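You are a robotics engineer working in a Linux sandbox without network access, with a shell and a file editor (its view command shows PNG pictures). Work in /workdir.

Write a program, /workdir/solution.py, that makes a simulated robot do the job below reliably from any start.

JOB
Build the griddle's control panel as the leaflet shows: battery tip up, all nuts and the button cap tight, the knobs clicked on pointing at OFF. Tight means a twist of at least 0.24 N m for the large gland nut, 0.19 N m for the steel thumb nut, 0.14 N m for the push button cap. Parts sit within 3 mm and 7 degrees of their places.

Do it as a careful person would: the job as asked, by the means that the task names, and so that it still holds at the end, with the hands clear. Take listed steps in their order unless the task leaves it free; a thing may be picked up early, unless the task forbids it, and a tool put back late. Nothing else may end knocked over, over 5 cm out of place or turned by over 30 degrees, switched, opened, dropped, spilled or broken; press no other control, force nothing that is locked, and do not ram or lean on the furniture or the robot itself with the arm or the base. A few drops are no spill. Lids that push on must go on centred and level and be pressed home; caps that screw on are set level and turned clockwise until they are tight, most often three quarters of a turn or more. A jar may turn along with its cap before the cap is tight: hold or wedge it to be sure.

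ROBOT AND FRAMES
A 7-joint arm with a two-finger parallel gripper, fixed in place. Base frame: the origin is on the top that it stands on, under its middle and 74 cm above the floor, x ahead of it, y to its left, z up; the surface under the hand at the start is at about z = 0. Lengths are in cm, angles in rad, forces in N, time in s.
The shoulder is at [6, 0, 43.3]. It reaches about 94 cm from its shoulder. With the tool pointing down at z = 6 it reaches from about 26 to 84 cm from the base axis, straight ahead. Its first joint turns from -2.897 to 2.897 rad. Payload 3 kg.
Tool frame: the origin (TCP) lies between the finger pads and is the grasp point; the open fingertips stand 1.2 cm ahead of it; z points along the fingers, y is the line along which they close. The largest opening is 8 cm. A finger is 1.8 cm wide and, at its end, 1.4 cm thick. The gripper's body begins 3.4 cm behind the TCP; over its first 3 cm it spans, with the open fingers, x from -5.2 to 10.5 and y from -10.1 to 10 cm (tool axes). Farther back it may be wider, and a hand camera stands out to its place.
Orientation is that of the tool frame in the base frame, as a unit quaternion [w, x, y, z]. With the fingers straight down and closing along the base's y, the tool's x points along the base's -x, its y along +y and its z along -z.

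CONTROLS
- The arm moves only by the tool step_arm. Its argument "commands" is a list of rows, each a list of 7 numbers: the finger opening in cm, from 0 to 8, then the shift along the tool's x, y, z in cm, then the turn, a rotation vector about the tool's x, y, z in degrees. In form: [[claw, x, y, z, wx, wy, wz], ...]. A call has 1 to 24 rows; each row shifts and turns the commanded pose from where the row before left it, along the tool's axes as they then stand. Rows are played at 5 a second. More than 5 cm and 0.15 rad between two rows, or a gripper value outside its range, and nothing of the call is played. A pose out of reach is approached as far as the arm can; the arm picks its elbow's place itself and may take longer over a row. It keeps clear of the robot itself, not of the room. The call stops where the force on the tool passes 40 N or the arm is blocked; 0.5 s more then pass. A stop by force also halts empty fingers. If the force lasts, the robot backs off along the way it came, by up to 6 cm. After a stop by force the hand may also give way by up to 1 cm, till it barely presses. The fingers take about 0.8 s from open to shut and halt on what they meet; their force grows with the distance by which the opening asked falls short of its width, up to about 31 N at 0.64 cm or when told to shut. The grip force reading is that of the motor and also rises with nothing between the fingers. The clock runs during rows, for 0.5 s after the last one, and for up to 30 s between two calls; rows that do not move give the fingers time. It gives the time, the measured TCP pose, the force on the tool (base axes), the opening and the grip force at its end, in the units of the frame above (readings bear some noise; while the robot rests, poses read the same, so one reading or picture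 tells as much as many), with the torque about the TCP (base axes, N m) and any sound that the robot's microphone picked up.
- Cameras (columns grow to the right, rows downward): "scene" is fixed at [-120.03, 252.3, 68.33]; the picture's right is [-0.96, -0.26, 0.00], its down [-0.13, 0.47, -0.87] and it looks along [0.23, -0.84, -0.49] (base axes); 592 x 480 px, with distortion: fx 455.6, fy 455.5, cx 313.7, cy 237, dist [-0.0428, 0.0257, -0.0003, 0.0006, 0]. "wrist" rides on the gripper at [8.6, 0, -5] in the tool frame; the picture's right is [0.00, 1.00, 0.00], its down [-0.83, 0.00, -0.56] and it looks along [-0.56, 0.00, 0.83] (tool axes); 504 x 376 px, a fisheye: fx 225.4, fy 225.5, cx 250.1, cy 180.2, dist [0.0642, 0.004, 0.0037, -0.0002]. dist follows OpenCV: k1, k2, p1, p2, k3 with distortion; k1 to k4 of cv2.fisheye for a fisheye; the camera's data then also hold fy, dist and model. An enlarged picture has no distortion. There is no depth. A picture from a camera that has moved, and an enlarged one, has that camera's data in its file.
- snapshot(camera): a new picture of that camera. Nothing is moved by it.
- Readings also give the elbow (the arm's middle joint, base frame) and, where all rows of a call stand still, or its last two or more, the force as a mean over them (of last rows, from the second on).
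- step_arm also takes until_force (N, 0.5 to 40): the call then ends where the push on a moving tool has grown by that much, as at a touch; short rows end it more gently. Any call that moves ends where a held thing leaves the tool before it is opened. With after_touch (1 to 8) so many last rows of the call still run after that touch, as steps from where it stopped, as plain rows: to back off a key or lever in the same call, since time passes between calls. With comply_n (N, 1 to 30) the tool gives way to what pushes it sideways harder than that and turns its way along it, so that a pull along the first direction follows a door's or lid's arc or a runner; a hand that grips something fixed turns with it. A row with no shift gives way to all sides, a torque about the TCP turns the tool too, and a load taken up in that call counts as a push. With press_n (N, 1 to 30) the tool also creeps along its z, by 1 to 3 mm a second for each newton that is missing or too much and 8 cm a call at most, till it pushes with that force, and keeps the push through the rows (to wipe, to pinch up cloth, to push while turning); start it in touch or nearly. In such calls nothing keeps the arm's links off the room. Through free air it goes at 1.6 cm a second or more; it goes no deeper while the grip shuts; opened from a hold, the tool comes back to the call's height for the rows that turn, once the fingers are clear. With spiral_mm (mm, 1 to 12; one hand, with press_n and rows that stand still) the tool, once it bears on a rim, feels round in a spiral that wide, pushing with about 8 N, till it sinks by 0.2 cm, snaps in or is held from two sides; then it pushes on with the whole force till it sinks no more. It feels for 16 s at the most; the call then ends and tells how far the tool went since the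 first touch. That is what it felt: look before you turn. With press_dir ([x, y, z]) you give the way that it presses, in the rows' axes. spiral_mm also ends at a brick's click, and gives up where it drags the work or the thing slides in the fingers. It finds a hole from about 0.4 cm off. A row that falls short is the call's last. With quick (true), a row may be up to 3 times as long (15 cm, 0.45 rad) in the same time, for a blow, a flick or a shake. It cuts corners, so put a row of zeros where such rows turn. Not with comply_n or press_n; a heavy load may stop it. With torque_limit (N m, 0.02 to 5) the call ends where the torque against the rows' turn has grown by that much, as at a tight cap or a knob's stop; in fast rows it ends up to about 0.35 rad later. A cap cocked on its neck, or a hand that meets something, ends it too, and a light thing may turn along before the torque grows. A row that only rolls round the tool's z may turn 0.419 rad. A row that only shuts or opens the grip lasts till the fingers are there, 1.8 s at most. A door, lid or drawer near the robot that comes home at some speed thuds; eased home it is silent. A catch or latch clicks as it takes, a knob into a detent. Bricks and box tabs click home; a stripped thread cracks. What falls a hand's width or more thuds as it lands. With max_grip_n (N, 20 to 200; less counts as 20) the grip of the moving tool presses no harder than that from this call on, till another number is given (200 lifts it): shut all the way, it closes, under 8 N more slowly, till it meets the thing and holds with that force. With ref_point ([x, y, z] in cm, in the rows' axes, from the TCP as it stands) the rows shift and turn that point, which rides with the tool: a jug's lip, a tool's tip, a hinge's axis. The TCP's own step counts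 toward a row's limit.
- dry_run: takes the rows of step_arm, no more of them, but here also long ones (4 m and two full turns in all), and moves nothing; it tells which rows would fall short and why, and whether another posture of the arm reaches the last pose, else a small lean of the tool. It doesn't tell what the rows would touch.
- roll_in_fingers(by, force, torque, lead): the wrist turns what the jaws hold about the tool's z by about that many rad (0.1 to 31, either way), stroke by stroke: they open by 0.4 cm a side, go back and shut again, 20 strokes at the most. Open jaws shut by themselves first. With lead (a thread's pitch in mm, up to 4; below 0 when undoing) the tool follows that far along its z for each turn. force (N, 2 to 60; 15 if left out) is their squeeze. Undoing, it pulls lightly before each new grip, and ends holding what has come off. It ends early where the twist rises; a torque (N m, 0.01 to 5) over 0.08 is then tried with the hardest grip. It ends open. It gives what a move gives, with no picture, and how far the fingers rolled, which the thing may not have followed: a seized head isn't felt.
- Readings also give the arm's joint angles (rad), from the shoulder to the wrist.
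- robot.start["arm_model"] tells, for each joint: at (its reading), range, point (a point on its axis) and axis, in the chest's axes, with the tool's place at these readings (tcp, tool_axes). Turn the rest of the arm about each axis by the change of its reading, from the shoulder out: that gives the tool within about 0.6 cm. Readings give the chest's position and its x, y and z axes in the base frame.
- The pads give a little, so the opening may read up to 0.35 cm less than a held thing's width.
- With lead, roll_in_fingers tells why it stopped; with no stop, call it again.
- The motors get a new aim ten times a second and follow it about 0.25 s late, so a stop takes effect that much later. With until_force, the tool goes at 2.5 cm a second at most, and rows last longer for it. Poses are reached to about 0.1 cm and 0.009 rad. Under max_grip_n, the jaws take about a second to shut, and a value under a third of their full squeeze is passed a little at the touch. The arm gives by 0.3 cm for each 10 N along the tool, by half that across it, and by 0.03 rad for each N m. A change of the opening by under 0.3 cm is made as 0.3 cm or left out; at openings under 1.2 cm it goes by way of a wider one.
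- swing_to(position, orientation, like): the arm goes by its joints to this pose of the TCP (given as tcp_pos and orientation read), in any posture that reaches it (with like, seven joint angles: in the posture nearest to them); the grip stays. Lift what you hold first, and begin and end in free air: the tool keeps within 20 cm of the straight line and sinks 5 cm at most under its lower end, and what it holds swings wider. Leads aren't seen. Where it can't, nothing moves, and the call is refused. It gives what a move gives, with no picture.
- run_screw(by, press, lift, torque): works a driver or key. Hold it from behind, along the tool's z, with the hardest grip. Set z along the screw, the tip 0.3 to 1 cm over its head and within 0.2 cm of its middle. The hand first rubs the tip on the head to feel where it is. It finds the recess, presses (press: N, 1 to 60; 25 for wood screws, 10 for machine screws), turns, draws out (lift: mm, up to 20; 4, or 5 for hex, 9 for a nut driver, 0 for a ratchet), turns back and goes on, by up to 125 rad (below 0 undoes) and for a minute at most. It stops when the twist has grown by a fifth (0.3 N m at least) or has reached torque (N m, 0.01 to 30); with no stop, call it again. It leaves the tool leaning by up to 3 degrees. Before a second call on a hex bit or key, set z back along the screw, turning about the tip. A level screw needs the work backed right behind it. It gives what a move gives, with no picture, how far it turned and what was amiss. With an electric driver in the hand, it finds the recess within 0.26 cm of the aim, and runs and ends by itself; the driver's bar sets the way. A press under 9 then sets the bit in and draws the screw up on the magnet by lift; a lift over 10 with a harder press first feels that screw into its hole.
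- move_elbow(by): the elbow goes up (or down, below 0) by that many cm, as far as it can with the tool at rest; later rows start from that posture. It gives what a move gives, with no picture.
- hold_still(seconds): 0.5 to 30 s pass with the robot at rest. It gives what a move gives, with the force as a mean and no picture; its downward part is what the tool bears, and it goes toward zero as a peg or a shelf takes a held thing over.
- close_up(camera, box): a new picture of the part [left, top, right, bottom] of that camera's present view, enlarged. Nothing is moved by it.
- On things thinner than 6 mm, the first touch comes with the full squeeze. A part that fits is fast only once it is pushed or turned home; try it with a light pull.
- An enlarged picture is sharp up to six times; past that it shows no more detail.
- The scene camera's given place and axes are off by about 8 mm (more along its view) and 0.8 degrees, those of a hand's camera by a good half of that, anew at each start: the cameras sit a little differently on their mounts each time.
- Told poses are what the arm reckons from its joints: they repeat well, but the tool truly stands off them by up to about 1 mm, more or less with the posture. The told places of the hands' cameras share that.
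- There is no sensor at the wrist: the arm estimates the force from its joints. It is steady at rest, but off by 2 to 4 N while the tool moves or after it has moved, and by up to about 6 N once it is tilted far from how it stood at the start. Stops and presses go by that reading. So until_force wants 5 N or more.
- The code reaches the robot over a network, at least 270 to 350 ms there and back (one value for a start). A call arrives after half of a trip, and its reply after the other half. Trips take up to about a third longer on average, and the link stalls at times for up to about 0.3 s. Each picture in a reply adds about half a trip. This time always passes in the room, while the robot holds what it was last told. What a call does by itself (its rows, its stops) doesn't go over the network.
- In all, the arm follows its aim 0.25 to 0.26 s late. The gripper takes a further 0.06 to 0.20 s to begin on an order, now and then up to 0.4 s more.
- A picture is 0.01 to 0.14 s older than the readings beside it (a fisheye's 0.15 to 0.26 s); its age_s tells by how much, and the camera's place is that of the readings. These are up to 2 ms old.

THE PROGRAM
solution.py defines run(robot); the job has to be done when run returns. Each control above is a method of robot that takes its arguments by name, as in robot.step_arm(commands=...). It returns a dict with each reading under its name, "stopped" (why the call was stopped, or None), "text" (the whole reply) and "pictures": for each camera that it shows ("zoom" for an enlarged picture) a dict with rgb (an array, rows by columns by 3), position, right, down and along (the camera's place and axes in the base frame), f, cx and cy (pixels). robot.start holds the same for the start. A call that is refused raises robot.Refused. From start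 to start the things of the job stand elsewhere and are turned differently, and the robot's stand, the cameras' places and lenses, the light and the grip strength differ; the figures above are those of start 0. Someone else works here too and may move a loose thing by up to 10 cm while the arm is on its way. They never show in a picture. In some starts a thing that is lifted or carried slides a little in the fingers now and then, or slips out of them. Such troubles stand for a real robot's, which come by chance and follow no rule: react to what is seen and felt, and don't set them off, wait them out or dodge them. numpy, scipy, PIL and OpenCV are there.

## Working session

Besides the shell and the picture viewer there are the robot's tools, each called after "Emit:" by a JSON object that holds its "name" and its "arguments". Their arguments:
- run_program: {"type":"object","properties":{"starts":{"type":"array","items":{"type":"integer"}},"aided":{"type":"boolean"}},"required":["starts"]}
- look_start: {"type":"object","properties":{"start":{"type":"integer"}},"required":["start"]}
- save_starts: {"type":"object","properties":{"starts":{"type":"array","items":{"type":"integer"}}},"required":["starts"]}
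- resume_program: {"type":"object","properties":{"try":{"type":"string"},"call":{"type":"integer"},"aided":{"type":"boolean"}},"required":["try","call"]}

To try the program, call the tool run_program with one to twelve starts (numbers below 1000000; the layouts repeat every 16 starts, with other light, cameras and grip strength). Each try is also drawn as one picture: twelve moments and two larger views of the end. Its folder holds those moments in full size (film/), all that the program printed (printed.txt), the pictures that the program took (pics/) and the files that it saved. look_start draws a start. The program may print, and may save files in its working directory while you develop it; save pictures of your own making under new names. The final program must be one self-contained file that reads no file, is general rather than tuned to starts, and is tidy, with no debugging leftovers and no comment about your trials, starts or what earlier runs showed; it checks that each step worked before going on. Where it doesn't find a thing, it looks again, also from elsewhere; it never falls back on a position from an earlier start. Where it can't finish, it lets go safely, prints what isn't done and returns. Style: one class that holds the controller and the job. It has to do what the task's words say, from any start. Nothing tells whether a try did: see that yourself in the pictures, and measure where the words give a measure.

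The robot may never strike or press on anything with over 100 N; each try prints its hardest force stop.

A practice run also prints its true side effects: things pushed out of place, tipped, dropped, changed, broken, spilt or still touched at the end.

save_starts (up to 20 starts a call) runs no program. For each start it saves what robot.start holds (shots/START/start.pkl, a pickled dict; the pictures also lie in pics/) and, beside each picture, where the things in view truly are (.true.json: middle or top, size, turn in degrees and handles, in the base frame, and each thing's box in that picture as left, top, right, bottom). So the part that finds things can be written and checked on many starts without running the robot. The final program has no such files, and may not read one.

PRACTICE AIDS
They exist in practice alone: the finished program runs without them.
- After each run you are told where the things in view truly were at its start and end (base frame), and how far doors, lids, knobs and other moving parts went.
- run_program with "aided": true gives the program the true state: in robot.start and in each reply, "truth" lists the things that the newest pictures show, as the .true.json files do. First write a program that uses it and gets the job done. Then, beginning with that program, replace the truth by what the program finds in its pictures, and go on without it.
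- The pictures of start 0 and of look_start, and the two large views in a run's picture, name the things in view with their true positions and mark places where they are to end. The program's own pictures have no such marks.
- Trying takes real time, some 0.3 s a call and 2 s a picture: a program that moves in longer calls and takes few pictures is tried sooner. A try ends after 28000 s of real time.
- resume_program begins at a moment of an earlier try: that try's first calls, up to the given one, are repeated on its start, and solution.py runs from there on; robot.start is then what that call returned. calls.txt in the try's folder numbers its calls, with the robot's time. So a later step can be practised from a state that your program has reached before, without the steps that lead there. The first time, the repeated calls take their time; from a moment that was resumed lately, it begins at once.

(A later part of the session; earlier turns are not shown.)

```bash
cd /workdir; grep -n "CHECKPOINT" runs/020_start0/log.txt; awk '/CHECKPOINT/{c++} c==4' runs/020_start0/log.txt | cut -c1-200 | head -70
```

```text
46:CHECKPOINT 33 before valve spindle
95:CHECKPOINT 54 before valve spindle
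133:CHECKPOINT 75 before seal bush
174:CHECKPOINT 97 before seal bush
CHECKPOINT 97 before seal bush
> try_step ('seal bush', 7.2) 
  #98 swing 42.9 29.9 22.8 [0.8, 0.2, -0.0, 2.5, -1.2, 0.7, 0.2] 
  #99 swing 32.5 50.0 28.0 [1.0, 0.5, 0.1, 1.8, -0.0, 1.3, 0.0] 
     locate TRAY v100 s0.87 29.68 44.75 -0.00 d 0.01 -0.00 -0.00 yaw -90.0 tilt 0.0
   stock: fascia [37.3 14.3  0. ]; gland nut [19.4 41.4  0.4]; gland nut [28.1 51.1  0.4]; seal bush [21.7 53.6  0.4]; battery [38.1 44.9  0.4]
> take ('seal bush', array([21.69, 53.64,  0.4 ])) ('seal bush', 7.2)
  #101 swing 21.7 53.7 11.2 [1.3, 0.6, -0.0, 2.1, 0.0, 0.4, -0.3] 
     locate BUSH v103 s0.80 21.63 53.70 0.40 d -0.06 0.06 0.00 yaw 0.0 tilt 0.0
  #104 t210 step until=7.0 14r c2.6 [-0.03 0.03 6.91 0d] > 21.69 53.62 4.35 F -3 0 1.4 Tz 0.18 w2.55  
  #105 t212 step until=7.0 6r c2.6 [-0.08 0.06 1.75 0d] > 21.62 53.68 2.57 F -2 -0 1.2 Tz 0.12 w2.55  
  #106 t214 step 1r c0.0 [0.00 0.00 0.00 0d] > 21.61 53.69 2.58 F -2 0 1.0 Tz 0.12 w0.00  
  #107 t215 step 1r c2.6 [0.00 0.00 0.00 0d] > 21.61 53.69 2.58 F -2 -0 1.3 Tz 0.11 w2.60  
  #108 t217 step 5r c2.6 [-0.00 -0.02 -8.62 -0d] > 21.64 53.63 11.23 F -1 0 -1.3 Tz -0.01 w2.60  
< take False cpu 0.4 
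< try_step False cpu 0.9 
> try_step ('seal bush', 7.2) 
  #109 swing 26.5 49.8 28.0 [1.3, 0.3, -0.0, 2.0, -0.3, 1.1, -0.7] 
     locate TRAY v110 s0.88 29.72 44.78 -0.00 d 0.04 0.03 -0.00 yaw -90.0 tilt 0.0
     spot BUSH v110 s0.94 24.62 45.36 0.40 d 0.00 0.00 0.00 yaw 0.0 tilt 0.0
     spot BUSH v110 s0.68 38.95 44.97 0.40 d 0.00 0.00 0.00 yaw -0.0 tilt 0.0
   stock: fascia [37.3 14.3  0. ]; gland nut [19.4 41.4  0.4]; gland nut [28.1 51.2  0.4]; battery [38.  44.9  0.4]; seal bush [24.6 45.4  0.4]
> take ('seal bush', array([24.62, 45.36,  0.4 ])) ('seal bush', 7.2)
  #111 swing 24.6 45.4 11.2 [1.2, 0.5, 0.0, 2.4, -0.0, 0.3, -1.2] 
     locate BUSH v113 s0.81 24.56 45.39 0.40 d -0.05 0.03 0.00 yaw 0.0 tilt 0.0
  #114 t228 step until=7.0 14r c2.6 [-0.05 0.04 6.89 0d] > 24.63 45.41 4.33 F -2 -1 0.7 Tz 0.00 w2.60  
  #115 t230 step until=7.0 6r c2.6 [-0.03 0.07 1.73 0d] > 24.52 45.35 2.60 F 1 0 0.6 Tz 0.13 w2.60  
  #116 t231 step 1r c0.0 [0.00 0.00 0.00 0d] > 24.52 45.35 2.62 F 1 0 0.8 Tz 0.12 w1.45  
  #117 t233 step 5r c0.0 [-0.00 -0.05 -9.28 -0d] > 24.58 45.40 11.89 F 0 -0 -0.5 Tz -0.06 w1.45  
< take True cpu 0.7 ('held', array([ 0.01, -0.06,  2.22]), array([-0.,  0., -1.]))
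> line_up ('seal bush', 7.2)
   REFUSED swing_to  it found no way there; nothing moved
  #118 swing 32.8 29.0 13.2 [0.8, 0.3, -0.1, 2.6, -1.2, 0.1, -1.0] 
  #119 swing 23.1 7.6 14.7 [0.5, 0.2, -0.3, 2.9, -2.5, -0.1, -0.9] 
> look_at_held
     locate BUSH v121 s0.62 23.14 7.64 12.51 d 0.09 -0.05 0.03 yaw 68.2 tilt 0.6
     fit BUSH v121 s0.61 23.14 7.63 12.51 d -0.00 -0.00 -0.00 yaw 68.2 tilt 0.8
< look_at_held True cpu 0.6 ('held', array([0.07, 0.02, 2.19]), array([ 0.01, -0.01, -1.  ]))
> look_at_place ('seal bush', 7.2)
     locate station v122 s0.68 23.11 7.74 -0.00 d 0.02 0.00 0.00 yaw 0.0 tilt 0.0
< look_at_place True cpu 0.4 ('held', array([0.07, 0.02, 2.19]), array([ 0.01, -0.01, -1.  ]))
< line_up  cpu 1.3 ('held', array([0.07, 0.02, 2.19]), array([ 0.01, -0.01, -1.  ]))
> insert ('seal bush', 7.2) 
  #123 t242 step 1r c0.0 [-0.01 -0.09 2.81 -0d] > 23.05 7.75 11.95 F -1 -0 -0.1 Tz 0.05 w1.45  
  #124 t248 step until=7.0 24r c0.0 [-0.08 0.02 5.78 0d] > 23.06 7.76 6.61 F -1 -3 1.1 Tz -0.05 w1.45 STOP in row 24: the force on the tool changed by as much as was asked; the commanded po 
< insert True cpu 0.0 ('held', array([0.07, 0.02, 2.19]), array([ 0.01, -0.01, -1.  ]))
  #125 t249 step 1r c2.6 [0.00 0.00 0.00 0d] > 23.06 7.76 6.61 F -1 -3 1.1 Tz -0.04 w2.55  
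  #126 t250 step 2r c2.6 [0.06 -0.02 -5.00 0d] > 23.11 7.76 11.64 F -1 -0 -1.6 Tz -0.01 w2.55  
> finish ('seal bush', 7.2)
> look_at_fitted ('seal bush', 7.2)
     locate station v127 s0.77 23.30 7.82 0.31 d 0.19 0.08 -0.09 yaw -0.0 tilt 0.0
< look_at_fitted  cpu 0.2 
> take ('seal bush', array([23.3 ,  7.82,  4.11])) ('seal bush', 7.2)
  #128 swing 33.4 5.1 14.8 [0.2, 0.1, 0.1, 2.9, -1.1, 0.5, -0.4] 
  #129 swing 27.1 7.8 11.9 [0.2, 0.3, 0.0, 2.7, 0.2, 0.8, 0.0] 
     locate BUSH v131 s0.57 23.15 7.72 4.11 d -0.15 -0.10 0.00 yaw -0.0 tilt 0.0
  #132 t262 step until=7.0 11r c2.6 [0.10 -0.09 5.05 -0d] > 23.54 7.72 8.37 F 0 -3 -0.1 Tz 0.33 w2.55  
  #133 t264 step until=7.0 6r c2.6 [-1.21 -0.00 1.28 0d] > 23.55 7.71 6.58 F -2 -2 0.8 Tz 0.40 w2.55  
  #134 t266 step 1r c0.0 [0.00 0.00 0.00 0d] > 23.88 7.72 6.75 F 3 -1 4.8 Tz 0.34 w0.90  
  #135 t267 step 1r c2.6 [0.00 0.00 0.00 0d] > 23.87 7.72 6.75 F -3 -1 -0.7 Tz 0.35 w2.60  
  #136 t269 step 4r c2.6 [1.28 -0.00 -5.89 -0d] > 26.63 7.72 11.75 F -2 -1 -1.3 Tz 0.37 w2.60  
< take False cpu 2.0 
< finish False cpu 2.1 
< try_step False cpu 5.1 
> try_step ('seal bush', 7.2) 
  #137 swing 32.5 50.0 28.1 [1.0, 0.5, 0.1, 1.8, -0.0, 1.3, 0.0] 
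     locate TRAY v138 s0.87 29.66 44.77 -0.00 d -0.06 -0.01 -0.00 yaw -90.0 tilt 0.0
   stock: fascia [37.3 14.3  0. ]; seal bush [23.1  7.7  4.1]; gland nut [19.3 41.4  0.4]; gland nut [28.1 51.1  0.4]; battery [38.  44.9  0.4]
> take ('seal bush', array([23.15,  7.72,  4.11])) ('seal bush', 7.2)
< take False cpu 1.1 
```

```bash
cd /workdir; cat src/f_look.py src/e_world.py
```

```text
    # ------------------------------------------------------------------ looking

    def snapshot(self):
        return self.view_from(self.robot.snapshot(camera="wrist")["pictures"]["wrist"])

    def view_at(self, pos, rot):
        """How the camera stands with the tool at a pose."""
        carry = rot @ self.lens.tool_rot.T
        return self.lens._replace(pos=pos + carry @ (self.lens.pos - self.lens.tool_pos),
                                  axes=carry @ self.lens.axes, tool_pos=pos, tool_rot=rot)

    def zoom(self, point, half):
        """An enlarged picture of what lies within half of a point."""
        view = self.view_at(self.pos, self.rot)
        sides = point + half * np.vstack([-view.axes.T[:2], view.axes.T[:2]])
        left, top, right, bottom = self.project(view, sides)
        size = np.array(view.rgb.shape[1::-1])
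        low = np.clip((left[0], top[1]), 0, size - 40)
        high = np.clip((right[0] + 1, bottom[1] + 1), low + 40, size)
        reply = self.robot.close_up(camera="wrist", box=[int(v) for v in (*low, *high)])
        return self.view_from(reply["pictures"]["zoom"])

    def go_look(self, point, distance, aside=(0.0, 0.0, 0.0)):
        """Brings the camera over a point, or to one side of that; tells whether it got there."""
        options, screens = [], [*STAND, *self.leaflet_solids(0.0)]
        for yaw in heading(point - SHOULDER) + np.arange(12) * np.pi / 6:
            for lean in (-0.4, -0.2, 0.0, 0.2):
                rot = tool_down(yaw, lean)
                ray = rot @ (-np.sin(0.4), 0.0, np.cos(0.4))
                eye = point - distance * ray + aside
                pos = eye - self.view_at(np.zeros(3), rot).pos
                if self.air_room(pos, rot) > 1.0:
                    options.append((2 * abs(lean + 0.4) + 3 * self.is_hidden(eye, point, screens),
                                    [(pos, rot)]))
        return self.go_to_best(options) is not None

    def look_round(self, turn=0.0):
        """Pictures of the whole table from high up."""
        self.move(self.pos * FLAT + 45.0 * UP)
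        views, bearings = [], np.array([0.95, 0.15, -0.65, -1.45]) + turn
        for bearing in bearings[::1 if self.pos[1] > 0 else -1]:
            pos = SHOULDER * FLAT + rot_z(bearing) @ (40.0, 0.0, 46.0)
            if self.go_to_best([(0.0, [(pos, tool_down(bearing, -0.35))])]):
                views.append(self.snapshot())
        return views

    def hunt_beside(self, views, shape, x, y):
        """Finds a thing that lies roughly in line with the manifold, on one side of it."""
        yaws = heading(self.panel.rot[:, 0]) + np.radians(np.arange(-48, 49, 4))
        return self.hunt(views, shape, self.panel.pos + self.panel.rot @ (x, y, 0.0), 22, yaws)

    def survey(self):
        """Finds the manifold, the leaflet, the trays and the fascia."""
        views = []
        for turn in (0.0, 0.4, -0.3):
            views += self.look_round(turn)
            yaws = np.radians(np.arange(0, 360, 4))
            self.panel = self.hunt(views, MANIFOLD, np.array([40.0, 0.0, 0.0]), 60, yaws)
            self.leaflet = self.hunt_beside(views, LEAFLET, 0.0, 22.0)
            self.wall = block(self.panel, (-200, 40, -50), (200, 90, 200))
            self.trays = [self.hunt_beside(views, TRAY, x, 5.0) for x in (-30.0, 30.0)]
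            fascia = self.hunt_beside(views, FASCIA, 0.0, 15.0)
            self.loose = [Loose(FASCIA_PART, fascia.pos, fascia.rot)]
            if self.panel.score > 0.35 and min(s.score for s in (self.leaflet, fascia, *self.trays)) > 0.45:
                return views
        raise Failure("the manifold, the leaflet and the trays were not all found")

    def check_panel(self):
        """Looks at the manifold from above and follows it if it has been moved."""
        middle = self.on_panel(0.0, 4.0)
        if not self.go_look(middle, 30.0):
            return False
        view = self.zoom(middle, 19.0)
        seen = self.locate(view, self.assembly(), *self.panel[:2], (2.5, 2.5, 0), (2, 2, 0, 0, 0, 0.1))
        if seen.score < 0.4:
            yaws = heading(self.panel.rot[:, 0]) + np.radians(np.arange(-60, 61, 3))
            seen = self.hunt([view, self.snapshot()], self.assembly(), self.panel.pos, 15, yaws)
        if seen.score > 0.33:
            self.panel = seen
        return seen.score > 0.33

    def calibrate(self):
        """Finds how the camera sits on its mount, from several looks at the first valve."""
        valve, rays = self.on_panel(VALVES[0]), []
        bearing = heading(valve - SHOULDER)
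        for turn, height, ahead, aside in ((0.0, 13, 0, 0), (0.9, 20, 0, 0), (1.8, 13, 3, -5),
                                           (2.7, 13, 0, 0), (3.6, 20, -6, 0), (4.5, 13, -4, 4),
                                           (5.4, 13, 0, 0)):
            rot = tool_down(bearing + turn)
            pos = valve + height * UP + rot @ (ahead, aside, 0)
            if self.air_room(pos, rot) > 0.5 and self.go_to_best([(0.0, [(pos, rot)])]):
                view = self.zoom(valve + 4 * UP, 4.0)
                eye, axes = self.camera(view)
                seen = max((self.locate(view, VALVE, valve + depth * unit(valve - eye), LEVEL,
                                        (1.3, 1.3, 0), (0.5, 0.5, 0.5, 0, 0, 0))
                            for depth in (-1.0, -0.5, 0.0, 0.5, 1.0)), key=lambda s: s.score)
                if seen.score > 0.3:
                    rays.append((view, (seen.pos + 4.6 * UP - eye) @ axes))

        def misses(guess):
            self.mount_error, found = guess[:6], [guess[:3] / 0.4, guess[3:6] / 0.008]
            for view, ray in rays:
                eye, axes = self.camera(view)
                due = (np.r_[guess[6:], 4.6] - eye) @ axes
                found += [np.cross(unit(ray), due) / 0.03, [(np.linalg.norm(due) - np.linalg.norm(ray)) / 0.15]]
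            return np.concatenate(found)

        result = least_squares(misses, np.r_[self.mount_error, valve[:2]], loss="soft_l1")
        self.mount_error = result.x[:6]
        return len(rays) >= 3 and np.median(np.abs(result.fun[6:])) < 1.0

    def has_tints(self, view, part, places):
        """At which places the picture has a part's colours."""
        if "tints" not in view.fields:
            red, green, blue = np.moveaxis(cv2.GaussianBlur(view.log, (0, 0), 0.7) - self.cardboard, 2, 0)
            view.fields["tints"] = np.dstack([green - np.median(green), red - green, blue - green])
        near_side = rot_z(heading(self.camera(view)[0] - places.mean(0)) + np.linspace(-1, 1, 5))
        fits = np.ones(len(places), bool)
        for tint in part.tints:
            pixels = self.project(view, places[:, None] + near_side @ (tint.radius, 0.0, tint.height))
            value = np.median(self.sample(view.fields["tints"], pixels)[..., tint.channel], axis=1)
            fits &= (tint.low < value) & (value < tint.high)
        return fits

    def spot(self, view, part, middle, reach):
        """The places round a point where a picture shows an upright part."""
        eye = self.camera(view)[0]
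        offsets = grid((3.0, 3.0, 0), 1.7 * np.linalg.norm(eye - middle) / view.focal[0])
        marks, places = [np.zeros(1)], [np.zeros((1, 3))]
        for cell in middle * FLAT + 0.3 * UP + grid((reach + 2.9, reach + 2.9, 0), 6.0):
            likely = offsets[self.in_sight(view, cell + offsets) & self.has_tints(view, part, cell + offsets)]
            if len(likely):
                marks.append(self.scores([view], part.shape, cell, LEVEL, likely, 1.0, masked=False))
                places.append(cell + likely)
        marks, places, found = np.concatenate(marks), np.vstack(places), []
        screens = self.screens()
        for _ in range(8):
            if marks.max() < 0.6 * part.least_score:
                break
            place = places[marks.argmax()]
            marks[np.linalg.norm(places - place, axis=1) < 1.3] = 0.0
            seen = self.locate(view, part.shape, self.on_floor(place), LEVEL, (0.4, 0.4, 0), STANDING)
            if (seen.score > part.least_score and self.has_tints(view, part, seen.pos[None])[0]
                    and not self.is_hidden(eye, seen.pos + part.height * UP, screens)):
                found.append(seen)
        return sorted(found, key=lambda sighting: -sighting.score)

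    def missing(self, part):
        """How many of a part are neither fitted, held nor known to lie somewhere."""
        known = [thing for thing in (*self.done, *self.loose, self.held) if thing and thing.part is part]
        return sum(step.part is part for step in STEPS) - len(known)

    def take_stock(self, view, middle, parts):
        """Brings the places of the loose parts up to date with a picture."""
        eye = self.camera(view)[0]
        for thing in list(self.loose):
            if (thing.part is not FASCIA_PART and self.in_sight(view, thing.pos + grid((2, 2, 0), 2.0)).all()
                    and not self.is_hidden(eye, thing.pos + thing.part.height * UP, self.screens())):
                self.forget(thing)
                seen = self.locate(view, thing.part.shape, thing.pos, thing.rot, (0.4, 0.4, 0), STANDING)
                if seen.score > thing.part.least_score:
                    self.loose.append(self.as_loose(view, thing.part, seen))
        for part in parts:
            for seen in self.spot(view, part, middle, 20.0) if self.missing(part) > 0 else ():
                if self.missing(part) > 0 and all(
                        distance_to(self.part_solid(thing), seen.pos + 0.5 * UP) > part.radius - 0.5
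                        for thing in self.loose):
                    self.loose.append(self.as_loose(view, part, seen))

    def as_loose(self, view, part, seen):
        """A sighting as a loose part; a knob's orange pointer is to lie along its -x."""
        if part is not KNOB_PART:
            return Loose(part, seen.pos, seen.rot)
        ways = seen.rot @ rot_z(np.radians(np.arange(0, 360, 3)))
        mark = grid((0.55, 0.15, 0), 0.1) + (-0.9, 0.0, 2.78)
        pixels = self.project(view, seen.pos + np.einsum("nij,mj->nmi", ways, mark))
        orange = (self.sample(view.log, pixels) @ (1, 0, -1)).mean(1)
        return Loose(part, seen.pos, self.pointer_near(view, seen.pos, ways[orange.argmax()], 9))

    def pointer_near(self, view, pos, axes, degrees):
        """A knob's axes, turned by so many degrees at most to suit the edges of its pointer."""
        turns = np.arange(-degrees, degrees + 1)
        ways = axes @ rot_z(np.radians(turns))
        marks = np.array([self.score([view], POINTER, pos, way) for way in ways])
        return ways[np.argmax(marks - 0.006 * np.abs(turns))]

    def forget(self, thing):
        self.loose = [other for other in self.loose if other is not thing]

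    def check_leaflet(self, views):
        """Brings the leaflet's place up to date with pictures, if they show it well."""
        seen = self.fit(views, LEAFLET, *self.leaflet[:2], (1, 1, 0, 0, 0, 0.05))
        if seen.score > 0.65:
            self.leaflet = seen

    def check_tray(self, index, aside):
        """Looks at a tray from above and notes what lies in and round it."""
        tray = self.trays[index]
        if not self.go_look(tray.pos, 36.0, aside):
            return
        view = self.zoom(tray.pos, 19.0)
        seen = self.locate(view, TRAY, tray.pos, tray.rot, (2.0, 2.0, 0), (2, 2, 0, 0, 0, 0.1))
        if seen.score < 0.6:
            yaws = heading(tray.rot[:, 0]) + np.radians(np.arange(-45, 46, 3))
            seen = self.hunt([view, self.snapshot()], TRAY, tray.pos, 15, yaws)
        if seen.score > 0.5:
            self.trays[index] = tray = seen
            floor = tray.pos + 0.4 * UP + grid((9, 11, 0), 1.0) @ tray.rot.T
            self.cardboard = np.median(self.sample(view.log, self.project(view, floor)), axis=0)
        self.take_stock(view, tray.pos, TRAY_PARTS[index])

    def check_fascia(self):
        """Looks at the loose fascia from above and notes where it lies and which way round."""
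        for thing in [thing for thing in self.loose if thing.part is FASCIA_PART]:
            if not self.go_look(thing.pos, 32.0):
                return
            view = self.zoom(thing.pos, 20.0)
            yaws = heading(thing.rot[:, 0]) + np.radians(np.arange(0, 360, 3))
            seen = self.hunt([view], FASCIA, thing.pos, 12, yaws)
            ways = [seen.rot, seen.rot @ rot_z(np.pi)]
            word = np.array([IGNITER, -2.15, 1.4]) + grid((1.7, 0.35, 0), 0.1)
            redness = [np.mean(self.sample(view.log, self.project(view, seen.pos + word @ way.T)) @ (1, 0, -1))
                       for way in ways]
            seen = self.fit([view], FASCIA, seen.pos, ways[np.argmax(redness)], (1, 1, 0, 0, 0, 0.05))
            if seen.score > FASCIA_PART.least_score:
                self.forget(thing)
                self.loose.append(Loose(FASCIA_PART, seen.pos, seen.rot))
            self.check_leaflet([self.snapshot()])

    def check_spot(self, place, parts):
        """Looks at a place from above and notes which of these parts lie round it."""
        if self.go_look(place * FLAT, 36.0):
            self.take_stock(self.zoom(place * FLAT, 19.0), place * FLAT, parts)

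    def find(self, part):
        """Looks for the loose parts of a kind, from other sides and all over the table if need be."""
        if part is FASCIA_PART:
            self.check_fascia()
        else:
            index = int(part in TRAY_PARTS[1])
            parts = TRAY_PARTS[index]
            self.check_tray(index, VIEWPOINTS[0])
            while self.slips:
                self.check_spot(self.slips.pop(), parts)
            for aside in VIEWPOINTS[1:]:
                if any(self.missing(other) > 0 for other in parts):
                    self.check_tray(index, aside)
            for x, y in product((0.0, -20.0, 20.0, -44.0, 44.0), (12.0, -12.0)):
                if self.missing(part) > 0:
                    self.check_spot(self.panel.pos + self.panel.rot @ (x, y, 0.0), parts)
        known = [thing for thing in self.loose if thing.part is part]
        if not known:
            raise Failure(f"no {part.name} was found")
        return sorted(known, key=lambda thing: np.linalg.norm(thing.pos - self.panel.pos))

    # ------------------------------------------------------------------ what stands where

    def leaflet_solids(self, margin):
        """The leaflet on its stand, and the wall behind it."""
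        if self.leaflet is None:
            return []
        pos, rot, _ = self.leaflet
        board = Solid(pos + rot @ (0.0, 7.95, 13.5), np.add((21.0, 0.3, 15.5), margin), 0.0,
                      rot @ turned_by((-0.54, 0.0, 0.0)))
        return [board, block(self.leaflet, (-21 - margin, 8, 0), (21 + margin, 40, 14)),
                block(self.leaflet, (-21 - margin, 15, 0), (21 + margin, 40, 26.5)), self.wall]

    def on_panel(self, x, z=0.0):
        return self.panel.pos + self.panel.rot @ (x, 0.0, z)

    def panel_solids(self, but_at=None):
        """The manifold with what is fitted to it, but for the round things at one place."""
        solids = [block(self.panel, (-15.8, -5.5, 0), (15.8, 5.9, 1.2)),
                  block(self.panel, (-4.0, 3.4, 0), (16.4, 5.3, 3.3)),
                  block(self.panel, (-1.2, -3.5, 0), (8.4, 3.5, 3.4))]
        rounds = [(IGNITER, 0.0, 1.2, 7.6)] + [(x, 0.0, 1.35, 4.6) for x in VALVES]
        rounds += [(x, 0.0, *size) for x in POSTS for size in ((0.8, 6.4), (0.3, 8.0))]
        for step in self.done:
            if step.part is FASCIA_PART:
                solids.append(block(self.panel, (-15.2, -2.85, step.seat), (15.2, 2.85, step.seat + 1.4)))
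            else:
                rounds.append((step.x, step.seat, step.part.radius, step.part.height))
        return solids + [cylinder(self.on_panel(x, z), radius, height)
                         for x, z, radius, height in rounds if x != but_at]

    def part_solid(self, thing):
        if thing.part is FASCIA_PART:
            return block(thing, (-15.15, -2.8, 0), (15.15, 2.8, 1.4))
        return cylinder(thing.pos, thing.part.radius, thing.part.height, thing.rot)

    def obstacles(self, but=None, but_at=None):
        solids = [TABLE, *STAND, *self.leaflet_solids(0.3), *self.panel_solids(but_at)]
        for tray in self.trays:
            solids.append(block(tray, (-10.9, -13.4, 0), (10.9, 13.4, 0.4)))
            for s in (1, -1):
                solids.append(block(tray, (10.75 * s - 0.15, -13.4, 0), (10.75 * s + 0.15, 13.4, 1.4)))
                solids.append(block(tray, (-10.9, 13.25 * s - 0.15, 0), (10.9, 13.25 * s + 0.15, 1.4)))
        solids += [cylinder(tray.pos + tray.rot @ (x, 8.5, 0.0), 1.2, 1.6)
                   for tray in self.trays[:1] for x in (-6.0, 0.0, 6.0)]
        return solids + [self.part_solid(thing) for thing in self.loose if thing is not but]

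    def load_points(self):
        """Points round the held part, in tool axes."""
        if self.held is None:
            return np.zeros((1, 3))
        solid = self.part_solid(self.held)
        half = np.add(solid.half, (solid.radius, solid.radius, 0.0))
        return solid.centre + box_points(-half, half, 1.5) @ solid.axes.T

    def hand_room(self, pos, rot, width, solids):
        """The clearance of the hand at poses; its body, which is known less well, counts as larger."""
        fingers = np.vstack([box_points(*box, 0.45) for box in self.hand_boxes(width)[:4]])
        body = self.hand_points(width, 1.0)
        return np.minimum(self.clearance(pos, rot, fingers, solids),
                          self.clearance(pos, rot, body[body[:, 2] < -3.3], solids) - 0.1)

    def screens(self):
        """The large things that may hide a part."""
        return [*STAND, *self.leaflet_solids(0.0), *self.panel_solids()]

    def is_hidden(self, eye, point, solids):
        """Whether something stands between an eye and a point."""
        line = np.linspace(eye, point + 1.5 * unit(eye - point), 40)
        return any(distance_to(solid, line).min() < 0.4 for solid in solids)

    def fitted(self, part):
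        return [step for step in self.done if step.part is part]

    def station(self, x):
        """The shape of what stands on the manifold at x, in a frame of its own."""
        turned = placed(TUBE if x == IGNITER else VALVE if x in VALVES else POST, 0.0)
        for step in self.done:
            if step.x == x and step.part is not FASCIA_PART:
                turned += placed(step.part.shape, 0.0, 0.0, step.seat)
        return Shape(turned, (), FASCIA_TOP - 0.02 if self.fitted(FASCIA_PART) else -np.inf)

    def assembly(self):
        """The shape of the manifold with all that is fitted to it."""
        turned = sum((placed(self.station(x), x) for x in (IGNITER, *VALVES, *POSTS)), ())
        if self.fitted(FASCIA_PART):
            return Shape(turned, lifted(FASCIA.edges, FASCIA_TOP - 1.4), FASCIA_TOP - 0.02)
        return Shape(turned, MANIFOLD.edges)
```

```bash
cd /workdir; grep -n -B14 -A14 "^SLIP" runs/020_start2/log.txt | cut -c1-180; echo ......; tail -32 runs/020_start2/log.txt | cut -c1-200
```

```text
90-  #60 swing 42.0 16.5 18.7 [1.4, 0.4, -1.1, 2.5, 1.2, 1.0, 1.1] 
91-  #61 swing 47.8 24.8 22.8 [1.0, 0.4, -0.6, 2.1, 0.8, 1.3, 0.8] 
92-  #62 swing 57.4 27.2 26.9 [0.6, 0.6, -0.3, 1.7, 0.5, 1.4, 0.6] 
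93-  #63 swing 69.2 20.7 31.0 [0.3, 0.7, -0.0, 1.3, 0.2, 1.5, 0.4] 
94-  #64 swing 69.3 20.7 28.0 [0.3, 0.8, -0.0, 1.3, 0.2, 1.5, 0.4] 
95-     locate TRAY v65 s0.84 63.22 21.65 0.00 d -0.12 -0.10 0.00 yaw -135.0 tilt 0.0
96-   stock: fascia [50.3 -5.3  0. ]; gland nut [59.4 33.5  0.4]; seal bush [52.5 24.1  0.4]; seal bush [67.  31.8  0.4]; valve spindle [73.6 20.   0.4]; battery [70.1  8.2 -0. ]; 
97-> take ('valve spindle', array([73.56, 19.98,  0.4 ])) ('valve spindle', 7.2)
98-  #66 swing 73.5 20.0 11.2 [0.3, 0.9, 0.0, 1.5, 0.0, 0.7, 0.5] 
99-     locate SPINDLE v68 s0.70 73.55 19.93 0.40 d -0.01 -0.05 0.00 yaw 0.0 tilt 0.0
100-  #69 t138 step until=7.0 6r c2.0 [-0.07 -0.08 2.70 0d] > 73.59 19.97 8.53 F -1 1 1.7 Tz 0.10 w1.94  
101-  #70 t140 step until=7.0 6r c2.0 [0.03 -0.05 1.73 -0d] > 73.59 19.89 6.72 F -0 -0 0.0 Tz 0.06 w1.94  
102-  #71 t141 step 1r c0.0 [0.00 0.00 0.00 0d] > 73.58 19.87 6.74 F -0 1 0.6 Tz 0.00 w0.95  
103-  #72 t143 step 5r c0.0 [0.04 0.04 -9.36 -0d] > 73.50 19.89 14.43 F -1 -1 -0.6 Tz -0.04 w0.00 STOP in row 5: the held thing left the tool; the commanded pose is now the measure
104:SLIP at [73.5  19.89 14.43]
105-  #73 t144 step 1r c2.0 [0.00 0.00 0.00 0d] > 73.53 19.90 14.45 F -0 -0 0.1 Tz -0.05 w2.00  
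106-> try_step ('valve spindle', 7.2) 
107-  #74 swing 67.1 26.2 28.1 [0.5, 0.8, -0.0, 1.3, -0.1, 1.5, -0.4] 
108-     locate TRAY v75 s0.84 63.57 21.77 0.00 d 0.35 0.12 -0.00 yaw -135.1 tilt 0.0
109-     spot SPINDLE v75 s0.58 73.64 19.95 0.40 d 0.00 0.00 0.00 yaw -0.0 tilt 0.0
110-   stock: fascia [50.3 -5.3  0. ]; gland nut [59.5 33.5  0.4]; seal bush [52.6 24.1  0.4]; seal bush [67.1 31.7  0.4]; battery [70.1  8.2 -0. ]; gland nut [54.8 19.9  0.4]; val
111-> check_spot  
112-  #76 swing 72.0 14.1 28.0 [0.2, 0.5, -0.0, 1.8, 0.6, 0.8, 1.6] 
113-   stock: fascia [50.3 -5.3  0. ]; seal bush [52.6 24.1  0.4]; gland nut [59.4 33.5  0.4]; seal bush [67.  31.8  0.4]; battery [70.   8.4 -0. ]; gland nut [54.6 20.   0.4]; val
114-< check_spot None cpu 0.4 
115-> take ('valve spindle', array([73.35, 20.14,  0.4 ])) ('valve spindle', 7.2)
116-  #78 swing 73.4 20.1 11.2 [0.3, 0.9, -0.0, 1.5, 0.0, 0.7, 1.3] 
117-     locate SPINDLE v80 s0.74 73.56 19.94 0.40 d 0.20 -0.19 0.00 yaw 0.0 tilt 0.0
118-  #81 t158 step until=7.0 6r c2.0 [-0.25 0.08 2.71 0d] > 73.51 19.95 8.47 F 0 -0 -0.1 Tz 0.09 w2.00  
......
< look_at_place True cpu 0.4 ('held', array([0.26, 0.03, 2.3 ]), array([-0.01,  0.  , -1.  ]))
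< line_up  cpu 2.9 ('held', array([0.26, 0.03, 2.3 ]), array([-0.01,  0.  , -1.  ]))
> insert ('gland nut', 7.2) 
  #207 t403 step 1r c0.0 [-0.25 0.02 3.74 -0d] > 31.05 1.80 10.50 F -1 -0 -0.1 Tz 0.02 w3.26  
  #208 t408 step until=7.0 18r c0.0 [0.03 -0.01 4.50 0d] > 31.08 1.86 6.79 F -1 1 1.4 Tz -0.10 w3.20 STOP in row 17: the force on the tool changed by as much as was asked; the commanded po 
< insert True cpu 0.0 ('held', array([0.26, 0.03, 2.3 ]), array([-0.01,  0.  , -1.  ]))
  #209 t416 step torqu=0.3 22r c0.0 [0.16 -0.76 0.14 176d] > 31.18 2.11 6.70 F -5 -5 1.5 Tz 0.08 w3.19  
  #210 t418 step 1r c4.4 [0.00 0.00 0.00 0d] > 31.17 2.12 6.70 F -1 0 0.7 Tz 0.06 w4.37  
  #211 t419 step 2r c4.4 [0.01 0.04 -5.00 0d] > 31.25 2.22 11.67 F -0 -0 0.1 Tz -0.09 w4.37  
> finish ('gland nut', 7.2)
> look_at_fitted ('gland nut', 7.2)
     locate station v212 s0.49 31.16 2.05 0.38 d -0.01 -0.03 -0.02 yaw -0.0 tilt 0.0
< look_at_fitted  cpu 0.2 
> tighten ('gland nut', 7.2)
> go_to_turn ('gland nut', 7.2)
  #213 swing 30.4 2.5 14.9 [-0.4, 0.2, 0.1, 2.9, -1.9, -0.0, -1.3] 
  #214 swing 31.2 2.1 12.2 [0.2, 0.4, -0.4, 2.7, -2.1, -0.1, -2.7] 
  #215 short row 12 (row 12: joint 2, 7 at its end (1 is at the shoulder); short by 1.1 cm and 0.349 rad; another posture of the arm reaches the last pose)
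  #216 swing 31.2 2.1 12.3 [0.2, 0.4, -0.2, 2.6, -2.5, -0.2, -2.8] 
  #217 short row 12 (row 12: the arm would meet the robot's body; short by 1.1 cm and 0.332 rad; another posture of the arm reaches the last pose)
  #218 swing 31.2 2.1 12.2 [0.1, 0.4, -0.1, 2.6, -2.8, -0.2, -3.0] 
  #219 short row 12 (row 12: the arm would meet the robot's body; short by 0.9 cm and 0.279 rad; another posture of the arm reaches the last pose)
  #220 swing 31.1 2.0 12.2 [0.1, 0.3, -0.3, 2.8, -1.9, -0.1, -2.5] 
  #221 short row 12 (row 12: joint 2, 7 at its end (1 is at the shoulder); short by 2.8 cm and 0.855 rad; another posture of the arm reaches the last pose)
  #222 swing 31.2 2.1 12.3 [0.2, 0.4, -0.3, 2.6, -2.5, -0.2, -1.7] 
  #223 short row 10 (row 10: joint 2, 7 at its end (1 is at the shoulder); short by 1.7 cm and 0.855 rad; another posture of the arm reaches the last pose)
  #224 swing 31.2 2.1 12.2 [0.2, 0.4, -0.3, 2.7, -2.3, -0.2, -1.5] 
  #225 short row 10 (row 10: the arm would meet the robot's body; short by 2.8 cm and 1.396 rad; another posture of the arm reaches the last pose)
> check_panel
  #226 swing 39.9 10.8 26.1 [0.5, -0.1, -0.1, 2.7, -0.4, 0.9, -0.5] 
     locate station v227 s0.62 37.71 5.17 0.00 d 0.05 -0.03 0.00 yaw -154.3 tilt 0.0
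< check_panel True cpu 0.7 
```

```bash
cd /workdir; grep -n -B12 -A6 "^SLIP" runs/020_start8/log.txt | cut -c1-180; grep -n CHECKP runs/020_start8/log.txt
```

```text
58-     spot SPINDLE v36 s0.43 25.89 42.30 0.40 d 0.00 0.00 0.00 yaw -0.0 tilt 0.0
59-     spot SPINDLE v36 s0.42 24.83 43.89 0.40 d 0.00 0.00 0.00 yaw 0.0 tilt 0.0
60-     spot SPINDLE v36 s0.40 24.64 42.67 0.40 d 0.00 0.00 0.00 yaw -0.0 tilt 0.0
61-     spot BATTERY v36 s0.58 38.36 46.01 0.40 d 0.00 0.00 0.00 yaw 0.0 tilt 0.0
62-   stock: fascia [37.8 13.4  0. ]; gland nut [24.7 42.7  0.4]; gland nut [25.6 55.1  0.4]; seal bush [41.6 36.9  0.4]; seal bush [22.1 47.4  0.4]; valve spindle [38.  40.1  0.4]
63-> take ('valve spindle', array([38.05, 40.12,  0.4 ])) ('valve spindle', 0.0)
64-  #37 swing 38.0 40.1 11.2 [0.9, 0.5, 0.0, 2.3, -0.0, 0.3, 0.1] 
65-     locate SPINDLE v39 s0.75 38.02 39.97 0.40 d -0.02 -0.15 -0.00 yaw 0.0 tilt 0.0
66-  #40 t100 step until=7.0 6r c2.0 [0.05 -0.10 2.72 -0d] > 38.09 40.01 8.46 F -1 0 1.4 Tz 0.28 w2.02  
67-  #41 t102 step until=7.0 6r c2.0 [0.07 0.02 1.66 0d] > 38.08 39.93 6.79 F 1 0 2.7 Tz 0.13 w2.02  
68-  #42 t103 step 1r c0.0 [0.00 0.00 0.00 0d] > 38.08 39.94 6.80 F -0 0 3.4 Tz 0.18 w0.95  
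69-  #43 t104 step 5r c0.0 [0.01 0.06 -9.30 -0d] > 37.98 40.02 14.53 F 0 1 1.0 Tz 0.27 w0.00 STOP in row 5: the held thing left the tool; the commanded pose is now the measured one
70:SLIP at [37.98 40.02 14.53]
71-  #44 t106 step 1r c2.0 [0.00 0.00 0.00 0d] > 37.99 40.02 14.53 F -0 -0 1.2 Tz 0.22 w2.00  
72-> try_step ('valve spindle', 0.0) 
73-  #45 swing 32.8 51.8 28.0 [1.0, 0.5, 0.1, 1.7, -0.0, 1.3, 0.0] 
74-     locate TRAY v46 s0.84 29.95 46.43 -0.00 d -0.07 -0.02 -0.00 yaw -93.7 tilt 0.0
75-     spot SPINDLE v46 s0.69 38.06 40.06 0.40 d 0.00 0.00 0.00 yaw -0.0 tilt 0.0
76-     spot SPINDLE v46 s0.58 38.78 52.07 0.40 d 0.00 0.00 0.00 yaw 0.0 tilt 0.0
--
808-  #482 swing 43.5 14.2 19.6 [0.4, 0.1, -0.0, 2.6, -0.1, 0.6, -0.2] 
809-  #483 swing 23.6 40.8 11.2 [1.1, 0.4, 0.0, 2.5, -0.0, 0.2, -0.1] 
810-     locate THUMB_NUT v485 s0.68 23.71 40.87 0.40 d 0.07 0.08 -0.00 yaw 116.3 tilt 0.0
811-  #486 t969 step until=7.0 14r c3.3 [-0.15 -0.11 6.79 -0d] > 23.77 40.87 4.49 F 1 0 2.4 Tz 0.03 w3.35  
812-  #487 t971 step until=7.0 6r c3.3 [0.01 0.05 1.79 0d] > 23.78 40.90 2.70 F 0 0 1.9 Tz 0.19 w3.35  
813-  #488 t972 step 1r c0.0 [0.00 0.00 0.00 0d] > 23.78 40.89 2.70 F -0 0 2.0 Tz 0.17 w2.20  
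814-  #489 t974 step 5r c0.0 [0.04 0.05 -9.30 0d] > 23.64 40.83 11.96 F 0 0 -0.2 Tz 0.13 w2.20  
815-< take True cpu 1.4 ('held', array([0.04, 0.07, 2.3 ]), array([-0.  , -0.01, -1.  ]))
816-> line_up ('thumb nut', 13.5)
817-   REFUSED swing_to  it found no way there; nothing moved
818-  #490 swing 33.7 22.5 12.8 [0.6, 0.3, -0.1, 2.7, -1.3, 0.1, -0.5] 
819-  #491 t979 swin  > 32.43 15.17 13.12 F 0 0 1.7 Tz 0.30 w0.00 STOP  thing left the tool; the commanded pose is now the measured one 
820:SLIP at [32.43 15.17 13.12]
821-  #492 t981 step 1r c3.3 [0.00 0.00 0.00 0d] > 32.42 15.17 13.11 F 0 -0 1.4 Tz 0.27 w3.29  
822-> try_step ('thumb nut', 13.5) 
823-  #493 swing 35.5 -15.3 28.1 [-0.4, -0.2, -0.1, 2.7, -0.2, 1.0, -0.2] 
824-     locate TRAY v494 s0.89 29.49 -15.01 0.00 d -0.01 -0.04 0.00 yaw -90.0 tilt 0.0
825-   stock: button cap [ 22.6 -22.8   0.4]; bezel [ 26.1 -13.1   0.4]; bezel [ 29.1 -19.4   0.4]; knob [37.2 -7.9  0.4]; knob [ 39.2 -23.3   0.4]
826-> check_spot  
47:CHECKPOINT 34 before valve spindle
116:CHECKPOINT 66 before valve spindle
155:CHECKPOINT 87 before seal bush
202:CHECKPOINT 110 before seal bush
318:CHECKPOINT 161 before gland nut
433:CHECKPOINT 244 before gland nut
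550:CHECKPOINT 331 before battery
590:CHECKPOINT 352 before fascia
689:CHECKPOINT 409 before thumb nut
802:CHECKPOINT 479 before thumb nut
```

```bash
cd /workdir; sed -n 689,808p runs/020_start8/log.txt | cut -c1-170 | grep -v "^  #.* step 1r" | awk 'NR<48 || NR>88'
```

```text
CHECKPOINT 409 before thumb nut
> try_step ('thumb nut', -13.5) 
  #410 swing 43.1 7.2 19.2 [0.2, 0.1, -0.1, 2.7, 1.1, 0.5, 0.1] 
  #411 swing 34.1 -18.4 28.0 [-0.4, -0.1, -0.1, 2.6, -0.0, 1.1, 0.0] 
     locate TRAY v412 s0.87 29.48 -15.10 0.00 d 0.38 -0.01 0.00 yaw -90.3 tilt 0.0
     spot CAP v412 s0.88 22.52 -22.79 0.40 d 0.00 0.00 0.00 yaw -0.0 tilt 0.0
     spot BEZEL v412 s0.98 26.08 -13.17 0.40 d 0.00 0.00 0.00 yaw 0.0 tilt 0.0
     spot BEZEL v412 s0.90 29.01 -19.46 0.40 d 0.00 0.00 0.00 yaw -0.0 tilt 0.0
     spot THUMB_NUT v412 s0.88 20.72 -14.70 0.40 d 0.00 0.00 0.00 yaw -0.0 tilt 0.0
     spot THUMB_NUT v412 s0.87 20.70 -8.52 0.40 d 0.00 0.00 0.00 yaw 0.0 tilt 0.0
     spot KNOB v412 s0.76 22.72 -22.78 0.40 d 0.00 0.00 0.00 yaw -0.0 tilt 0.0
     spot KNOB v412 s0.67 37.13 -7.98 0.40 d 0.00 0.00 0.00 yaw 0.0 tilt 0.0
     spot KNOB v412 s0.65 39.18 -23.37 0.40 d 0.00 0.00 0.00 yaw 0.0 tilt 0.0
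   stock: button cap [ 22.5 -22.8   0.4]; bezel [ 26.1 -13.2   0.4]; bezel [ 29.  -19.5   0.4]; thumb nut [ 20.7 -14.7   0.4]; thumb nut [20.7 -8.5  0.4]; knob [37.1 -8. 
> take ('thumb nut', array([20.7 , -8.52,  0.4 ])) ('thumb nut', -13.5)
  #413 swing 41.6 -25.6 18.3 [-0.5, 0.2, -0.2, 2.6, -1.4, 0.3, -0.2] 
  #414 swing 22.7 -10.6 11.2 [-0.4, 0.6, -0.3, 2.5, -2.7, -0.4, -0.4] 
     locate THUMB_NUT v416 s0.72 20.64 -8.41 0.40 d -0.06 0.11 0.00 yaw 0.0 tilt 0.0
  #417 t800 step until=7.0 16r c3.3 [-0.16 -0.07 7.77 0d] > 20.74 -8.51 3.89 F -0 -1 1.2 Tz 0.14 w3.29  
  #418 t802 step until=7.0 6r c3.3 [0.63 -0.00 1.53 -0d] > 20.68 -8.57 2.19 F 1 0 2.6 Tz 0.25 w3.29  
  #420 t805 step 6r c0.0 [-0.83 -0.09 -10.12 -0d] > 22.71 -10.42 12.04 F 0 0 -0.5 Tz 0.20 w2.27  
< take True cpu 1.5 ('held', array([ 0.47, -0.09,  1.76]), array([-0.34,  0.  , -0.94]))
> line_up ('thumb nut', -13.5)
< line_up None cpu 0.0 ('held', array([ 0.47, -0.09,  1.76]), array([-0.34,  0.  , -0.94]))
> put_down
   REFUSED swing_to  it found no way there; nothing moved
  #421 swing 38.6 -0.6 13.4 [0.0, 0.4, -0.3, 2.6, -2.0, -0.2, -1.2] 
   REFUSED swing_to  it found no way there; nothing moved
  #422 swing 43.0 5.3 15.9 [0.2, 0.3, -0.3, 2.7, -1.7, -0.0, -1.5] 
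  #423 swing 44.4 11.6 18.6 [0.3, 0.2, -0.2, 2.7, -1.4, 0.1, -1.8] 
  #424 swing 24.6 43.4 11.2 [1.2, 0.6, -0.0, 2.2, -0.0, 0.7, -3.2] 
  #426 t823 step until=7.0 16r c0.0 [-0.00 0.05 7.57 -0d] > 23.82 40.93 4.13 F -1 0 2.4 Tz 0.26 w2.21  
  #427 t826 step until=6.0 15r c0.0 [0.74 -0.02 2.09 0d] > 23.79 40.92 2.21 F 0 -0 1.6 Tz 0.02 w2.21 STOP in row 15: the force on the tool changed by as much as was asked
  #429 t830 step 5r c3.3 [-0.67 -0.01 -9.34 -0d] > 24.61 43.34 11.26 F -0 -0 0.4 Tz 0.01 w3.31  
< put_down True cpu 4.5 
< try_step False cpu 8.6 
> try_step ('thumb nut', -13.5) 
  #430 swing 43.2 15.5 21.9 [0.5, 0.1, -0.0, 2.5, -0.2, 0.9, -1.8] 
  #431 swing 34.9 -12.4 28.0 [-0.2, -0.3, -0.0, 2.8, -0.3, 1.0, -0.5] 
     locate TRAY v432 s0.89 29.47 -14.98 0.00 d -0.01 0.11 0.00 yaw -90.0 tilt 0.0
   stock: thumb nut [23.6 40.8  0.4]; button cap [ 22.5 -22.7   0.4]; bezel [ 26.1 -13.1   0.4]; bezel [ 29.  -19.4   0.4]; thumb nut [ 20.7 -14.6   0.4]; knob [37.1 -7.9
> take ('thumb nut', array([ 20.74, -14.61,   0.4 ])) ('thumb nut', -13.5)
  #433 swing 20.7 -14.6 11.2 [-1.0, 0.3, -0.0, 2.8, -2.5, -0.0, -1.4] 
     locate THUMB_NUT v435 s0.72 20.64 -14.63 0.40 d -0.10 -0.02 0.00 yaw 0.0 tilt 0.0
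  #436 t845 step until=7.0 14r c3.3 [-0.10 0.05 6.77 -0d] > 20.63 -14.55 4.46 F 0 0 2.3 Tz 0.02 w3.31  
  #437 t847 step until=7.0 6r c3.3 [0.03 0.07 1.76 -0d] > 20.60 -14.61 2.77 F 1 0 2.3 Tz 0.10 w3.31  
  #439 t850 step 5r c0.0 [0.04 -0.03 -9.21 -0d] > 20.64 -14.58 11.93 F 1 -1 1.5 Tz 0.24 w2.20  
  #468 t933 step torqu=0.27 16r c0.0 [0.04 0.06 0.09 256d] > 25.91 27.88 8.21 F -1 0 1.5 Tz -0.02 w2.23  
  #469 t937 step 12r c3.3 [0.00 0.00 0.00 -256d] > 26.08 27.94 8.24 F 0 -1 -0.3 Tz 0.17 w3.35  
  #470 t942 step torqu=0.27 16r c0.0 [-0.02 -0.07 -0.01 256d] > 25.93 27.85 8.27 F 2 -0 4.3 Tz 0.24 w2.21 STOP in row 16: the torque grew by the amount asked; the command
  #471 t945 step 12r c3.3 [0.00 0.00 0.00 -249d] > 25.91 27.89 8.31 F 1 -1 0.9 Tz 0.17 w3.31  
  #472 t947 step 2r c0.0 [0.10 0.05 -0.04 0d] > 26.01 27.91 8.28 F 0 1 2.1 Tz 0.15 w2.23  
> resists ('thumb nut', -13.5) 
< resists True cpu 0.0 
  #478 t953 step 2r c3.3 [-0.00 -0.02 -4.00 0d] > 26.00 27.91 12.34 F 0 -0 -0.1 Tz 0.13 w3.35  
< tighten True cpu 1.1 
> look_at_fitted ('thumb nut', -13.5)
     locate station v479 s0.79 26.01 27.97 0.04 d 0.06 0.10 -0.36 yaw -0.0 tilt 0.0
< look_at_fitted  cpu 0.2 
< finish True cpu 1.5 
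< try_step True cpu 4.8 
CHECKPOINT 479 before thumb nut
> try_step ('thumb nut', 13.5) 
  #480 swing 35.4 -15.3 28.0 [-0.3, -0.2, -0.1, 2.7, -0.2, 1.0, -0.2] 
     locate TRAY v481 s0.90 29.49 -14.97 0.00 d 0.02 0.01 0.00 yaw -89.8 tilt 0.0
   stock: thumb nut [23.6 40.8  0.4]; button cap [ 22.5 -22.7   0.4]; bezel [ 26.1 -13.1   0.4]; bezel [ 29.  -19.4   0.4]; knob [37.1 -7.9  0.4]; knob [ 39.2 -23.3   0.4
> take ('thumb nut', array([23.65, 40.79,  0.4 ])) ('thumb nut', 13.5)
  #482 swing 43.5 14.2 19.6 [0.4, 0.1, -0.0, 2.6, -0.1, 0.6, -0.2] 
```

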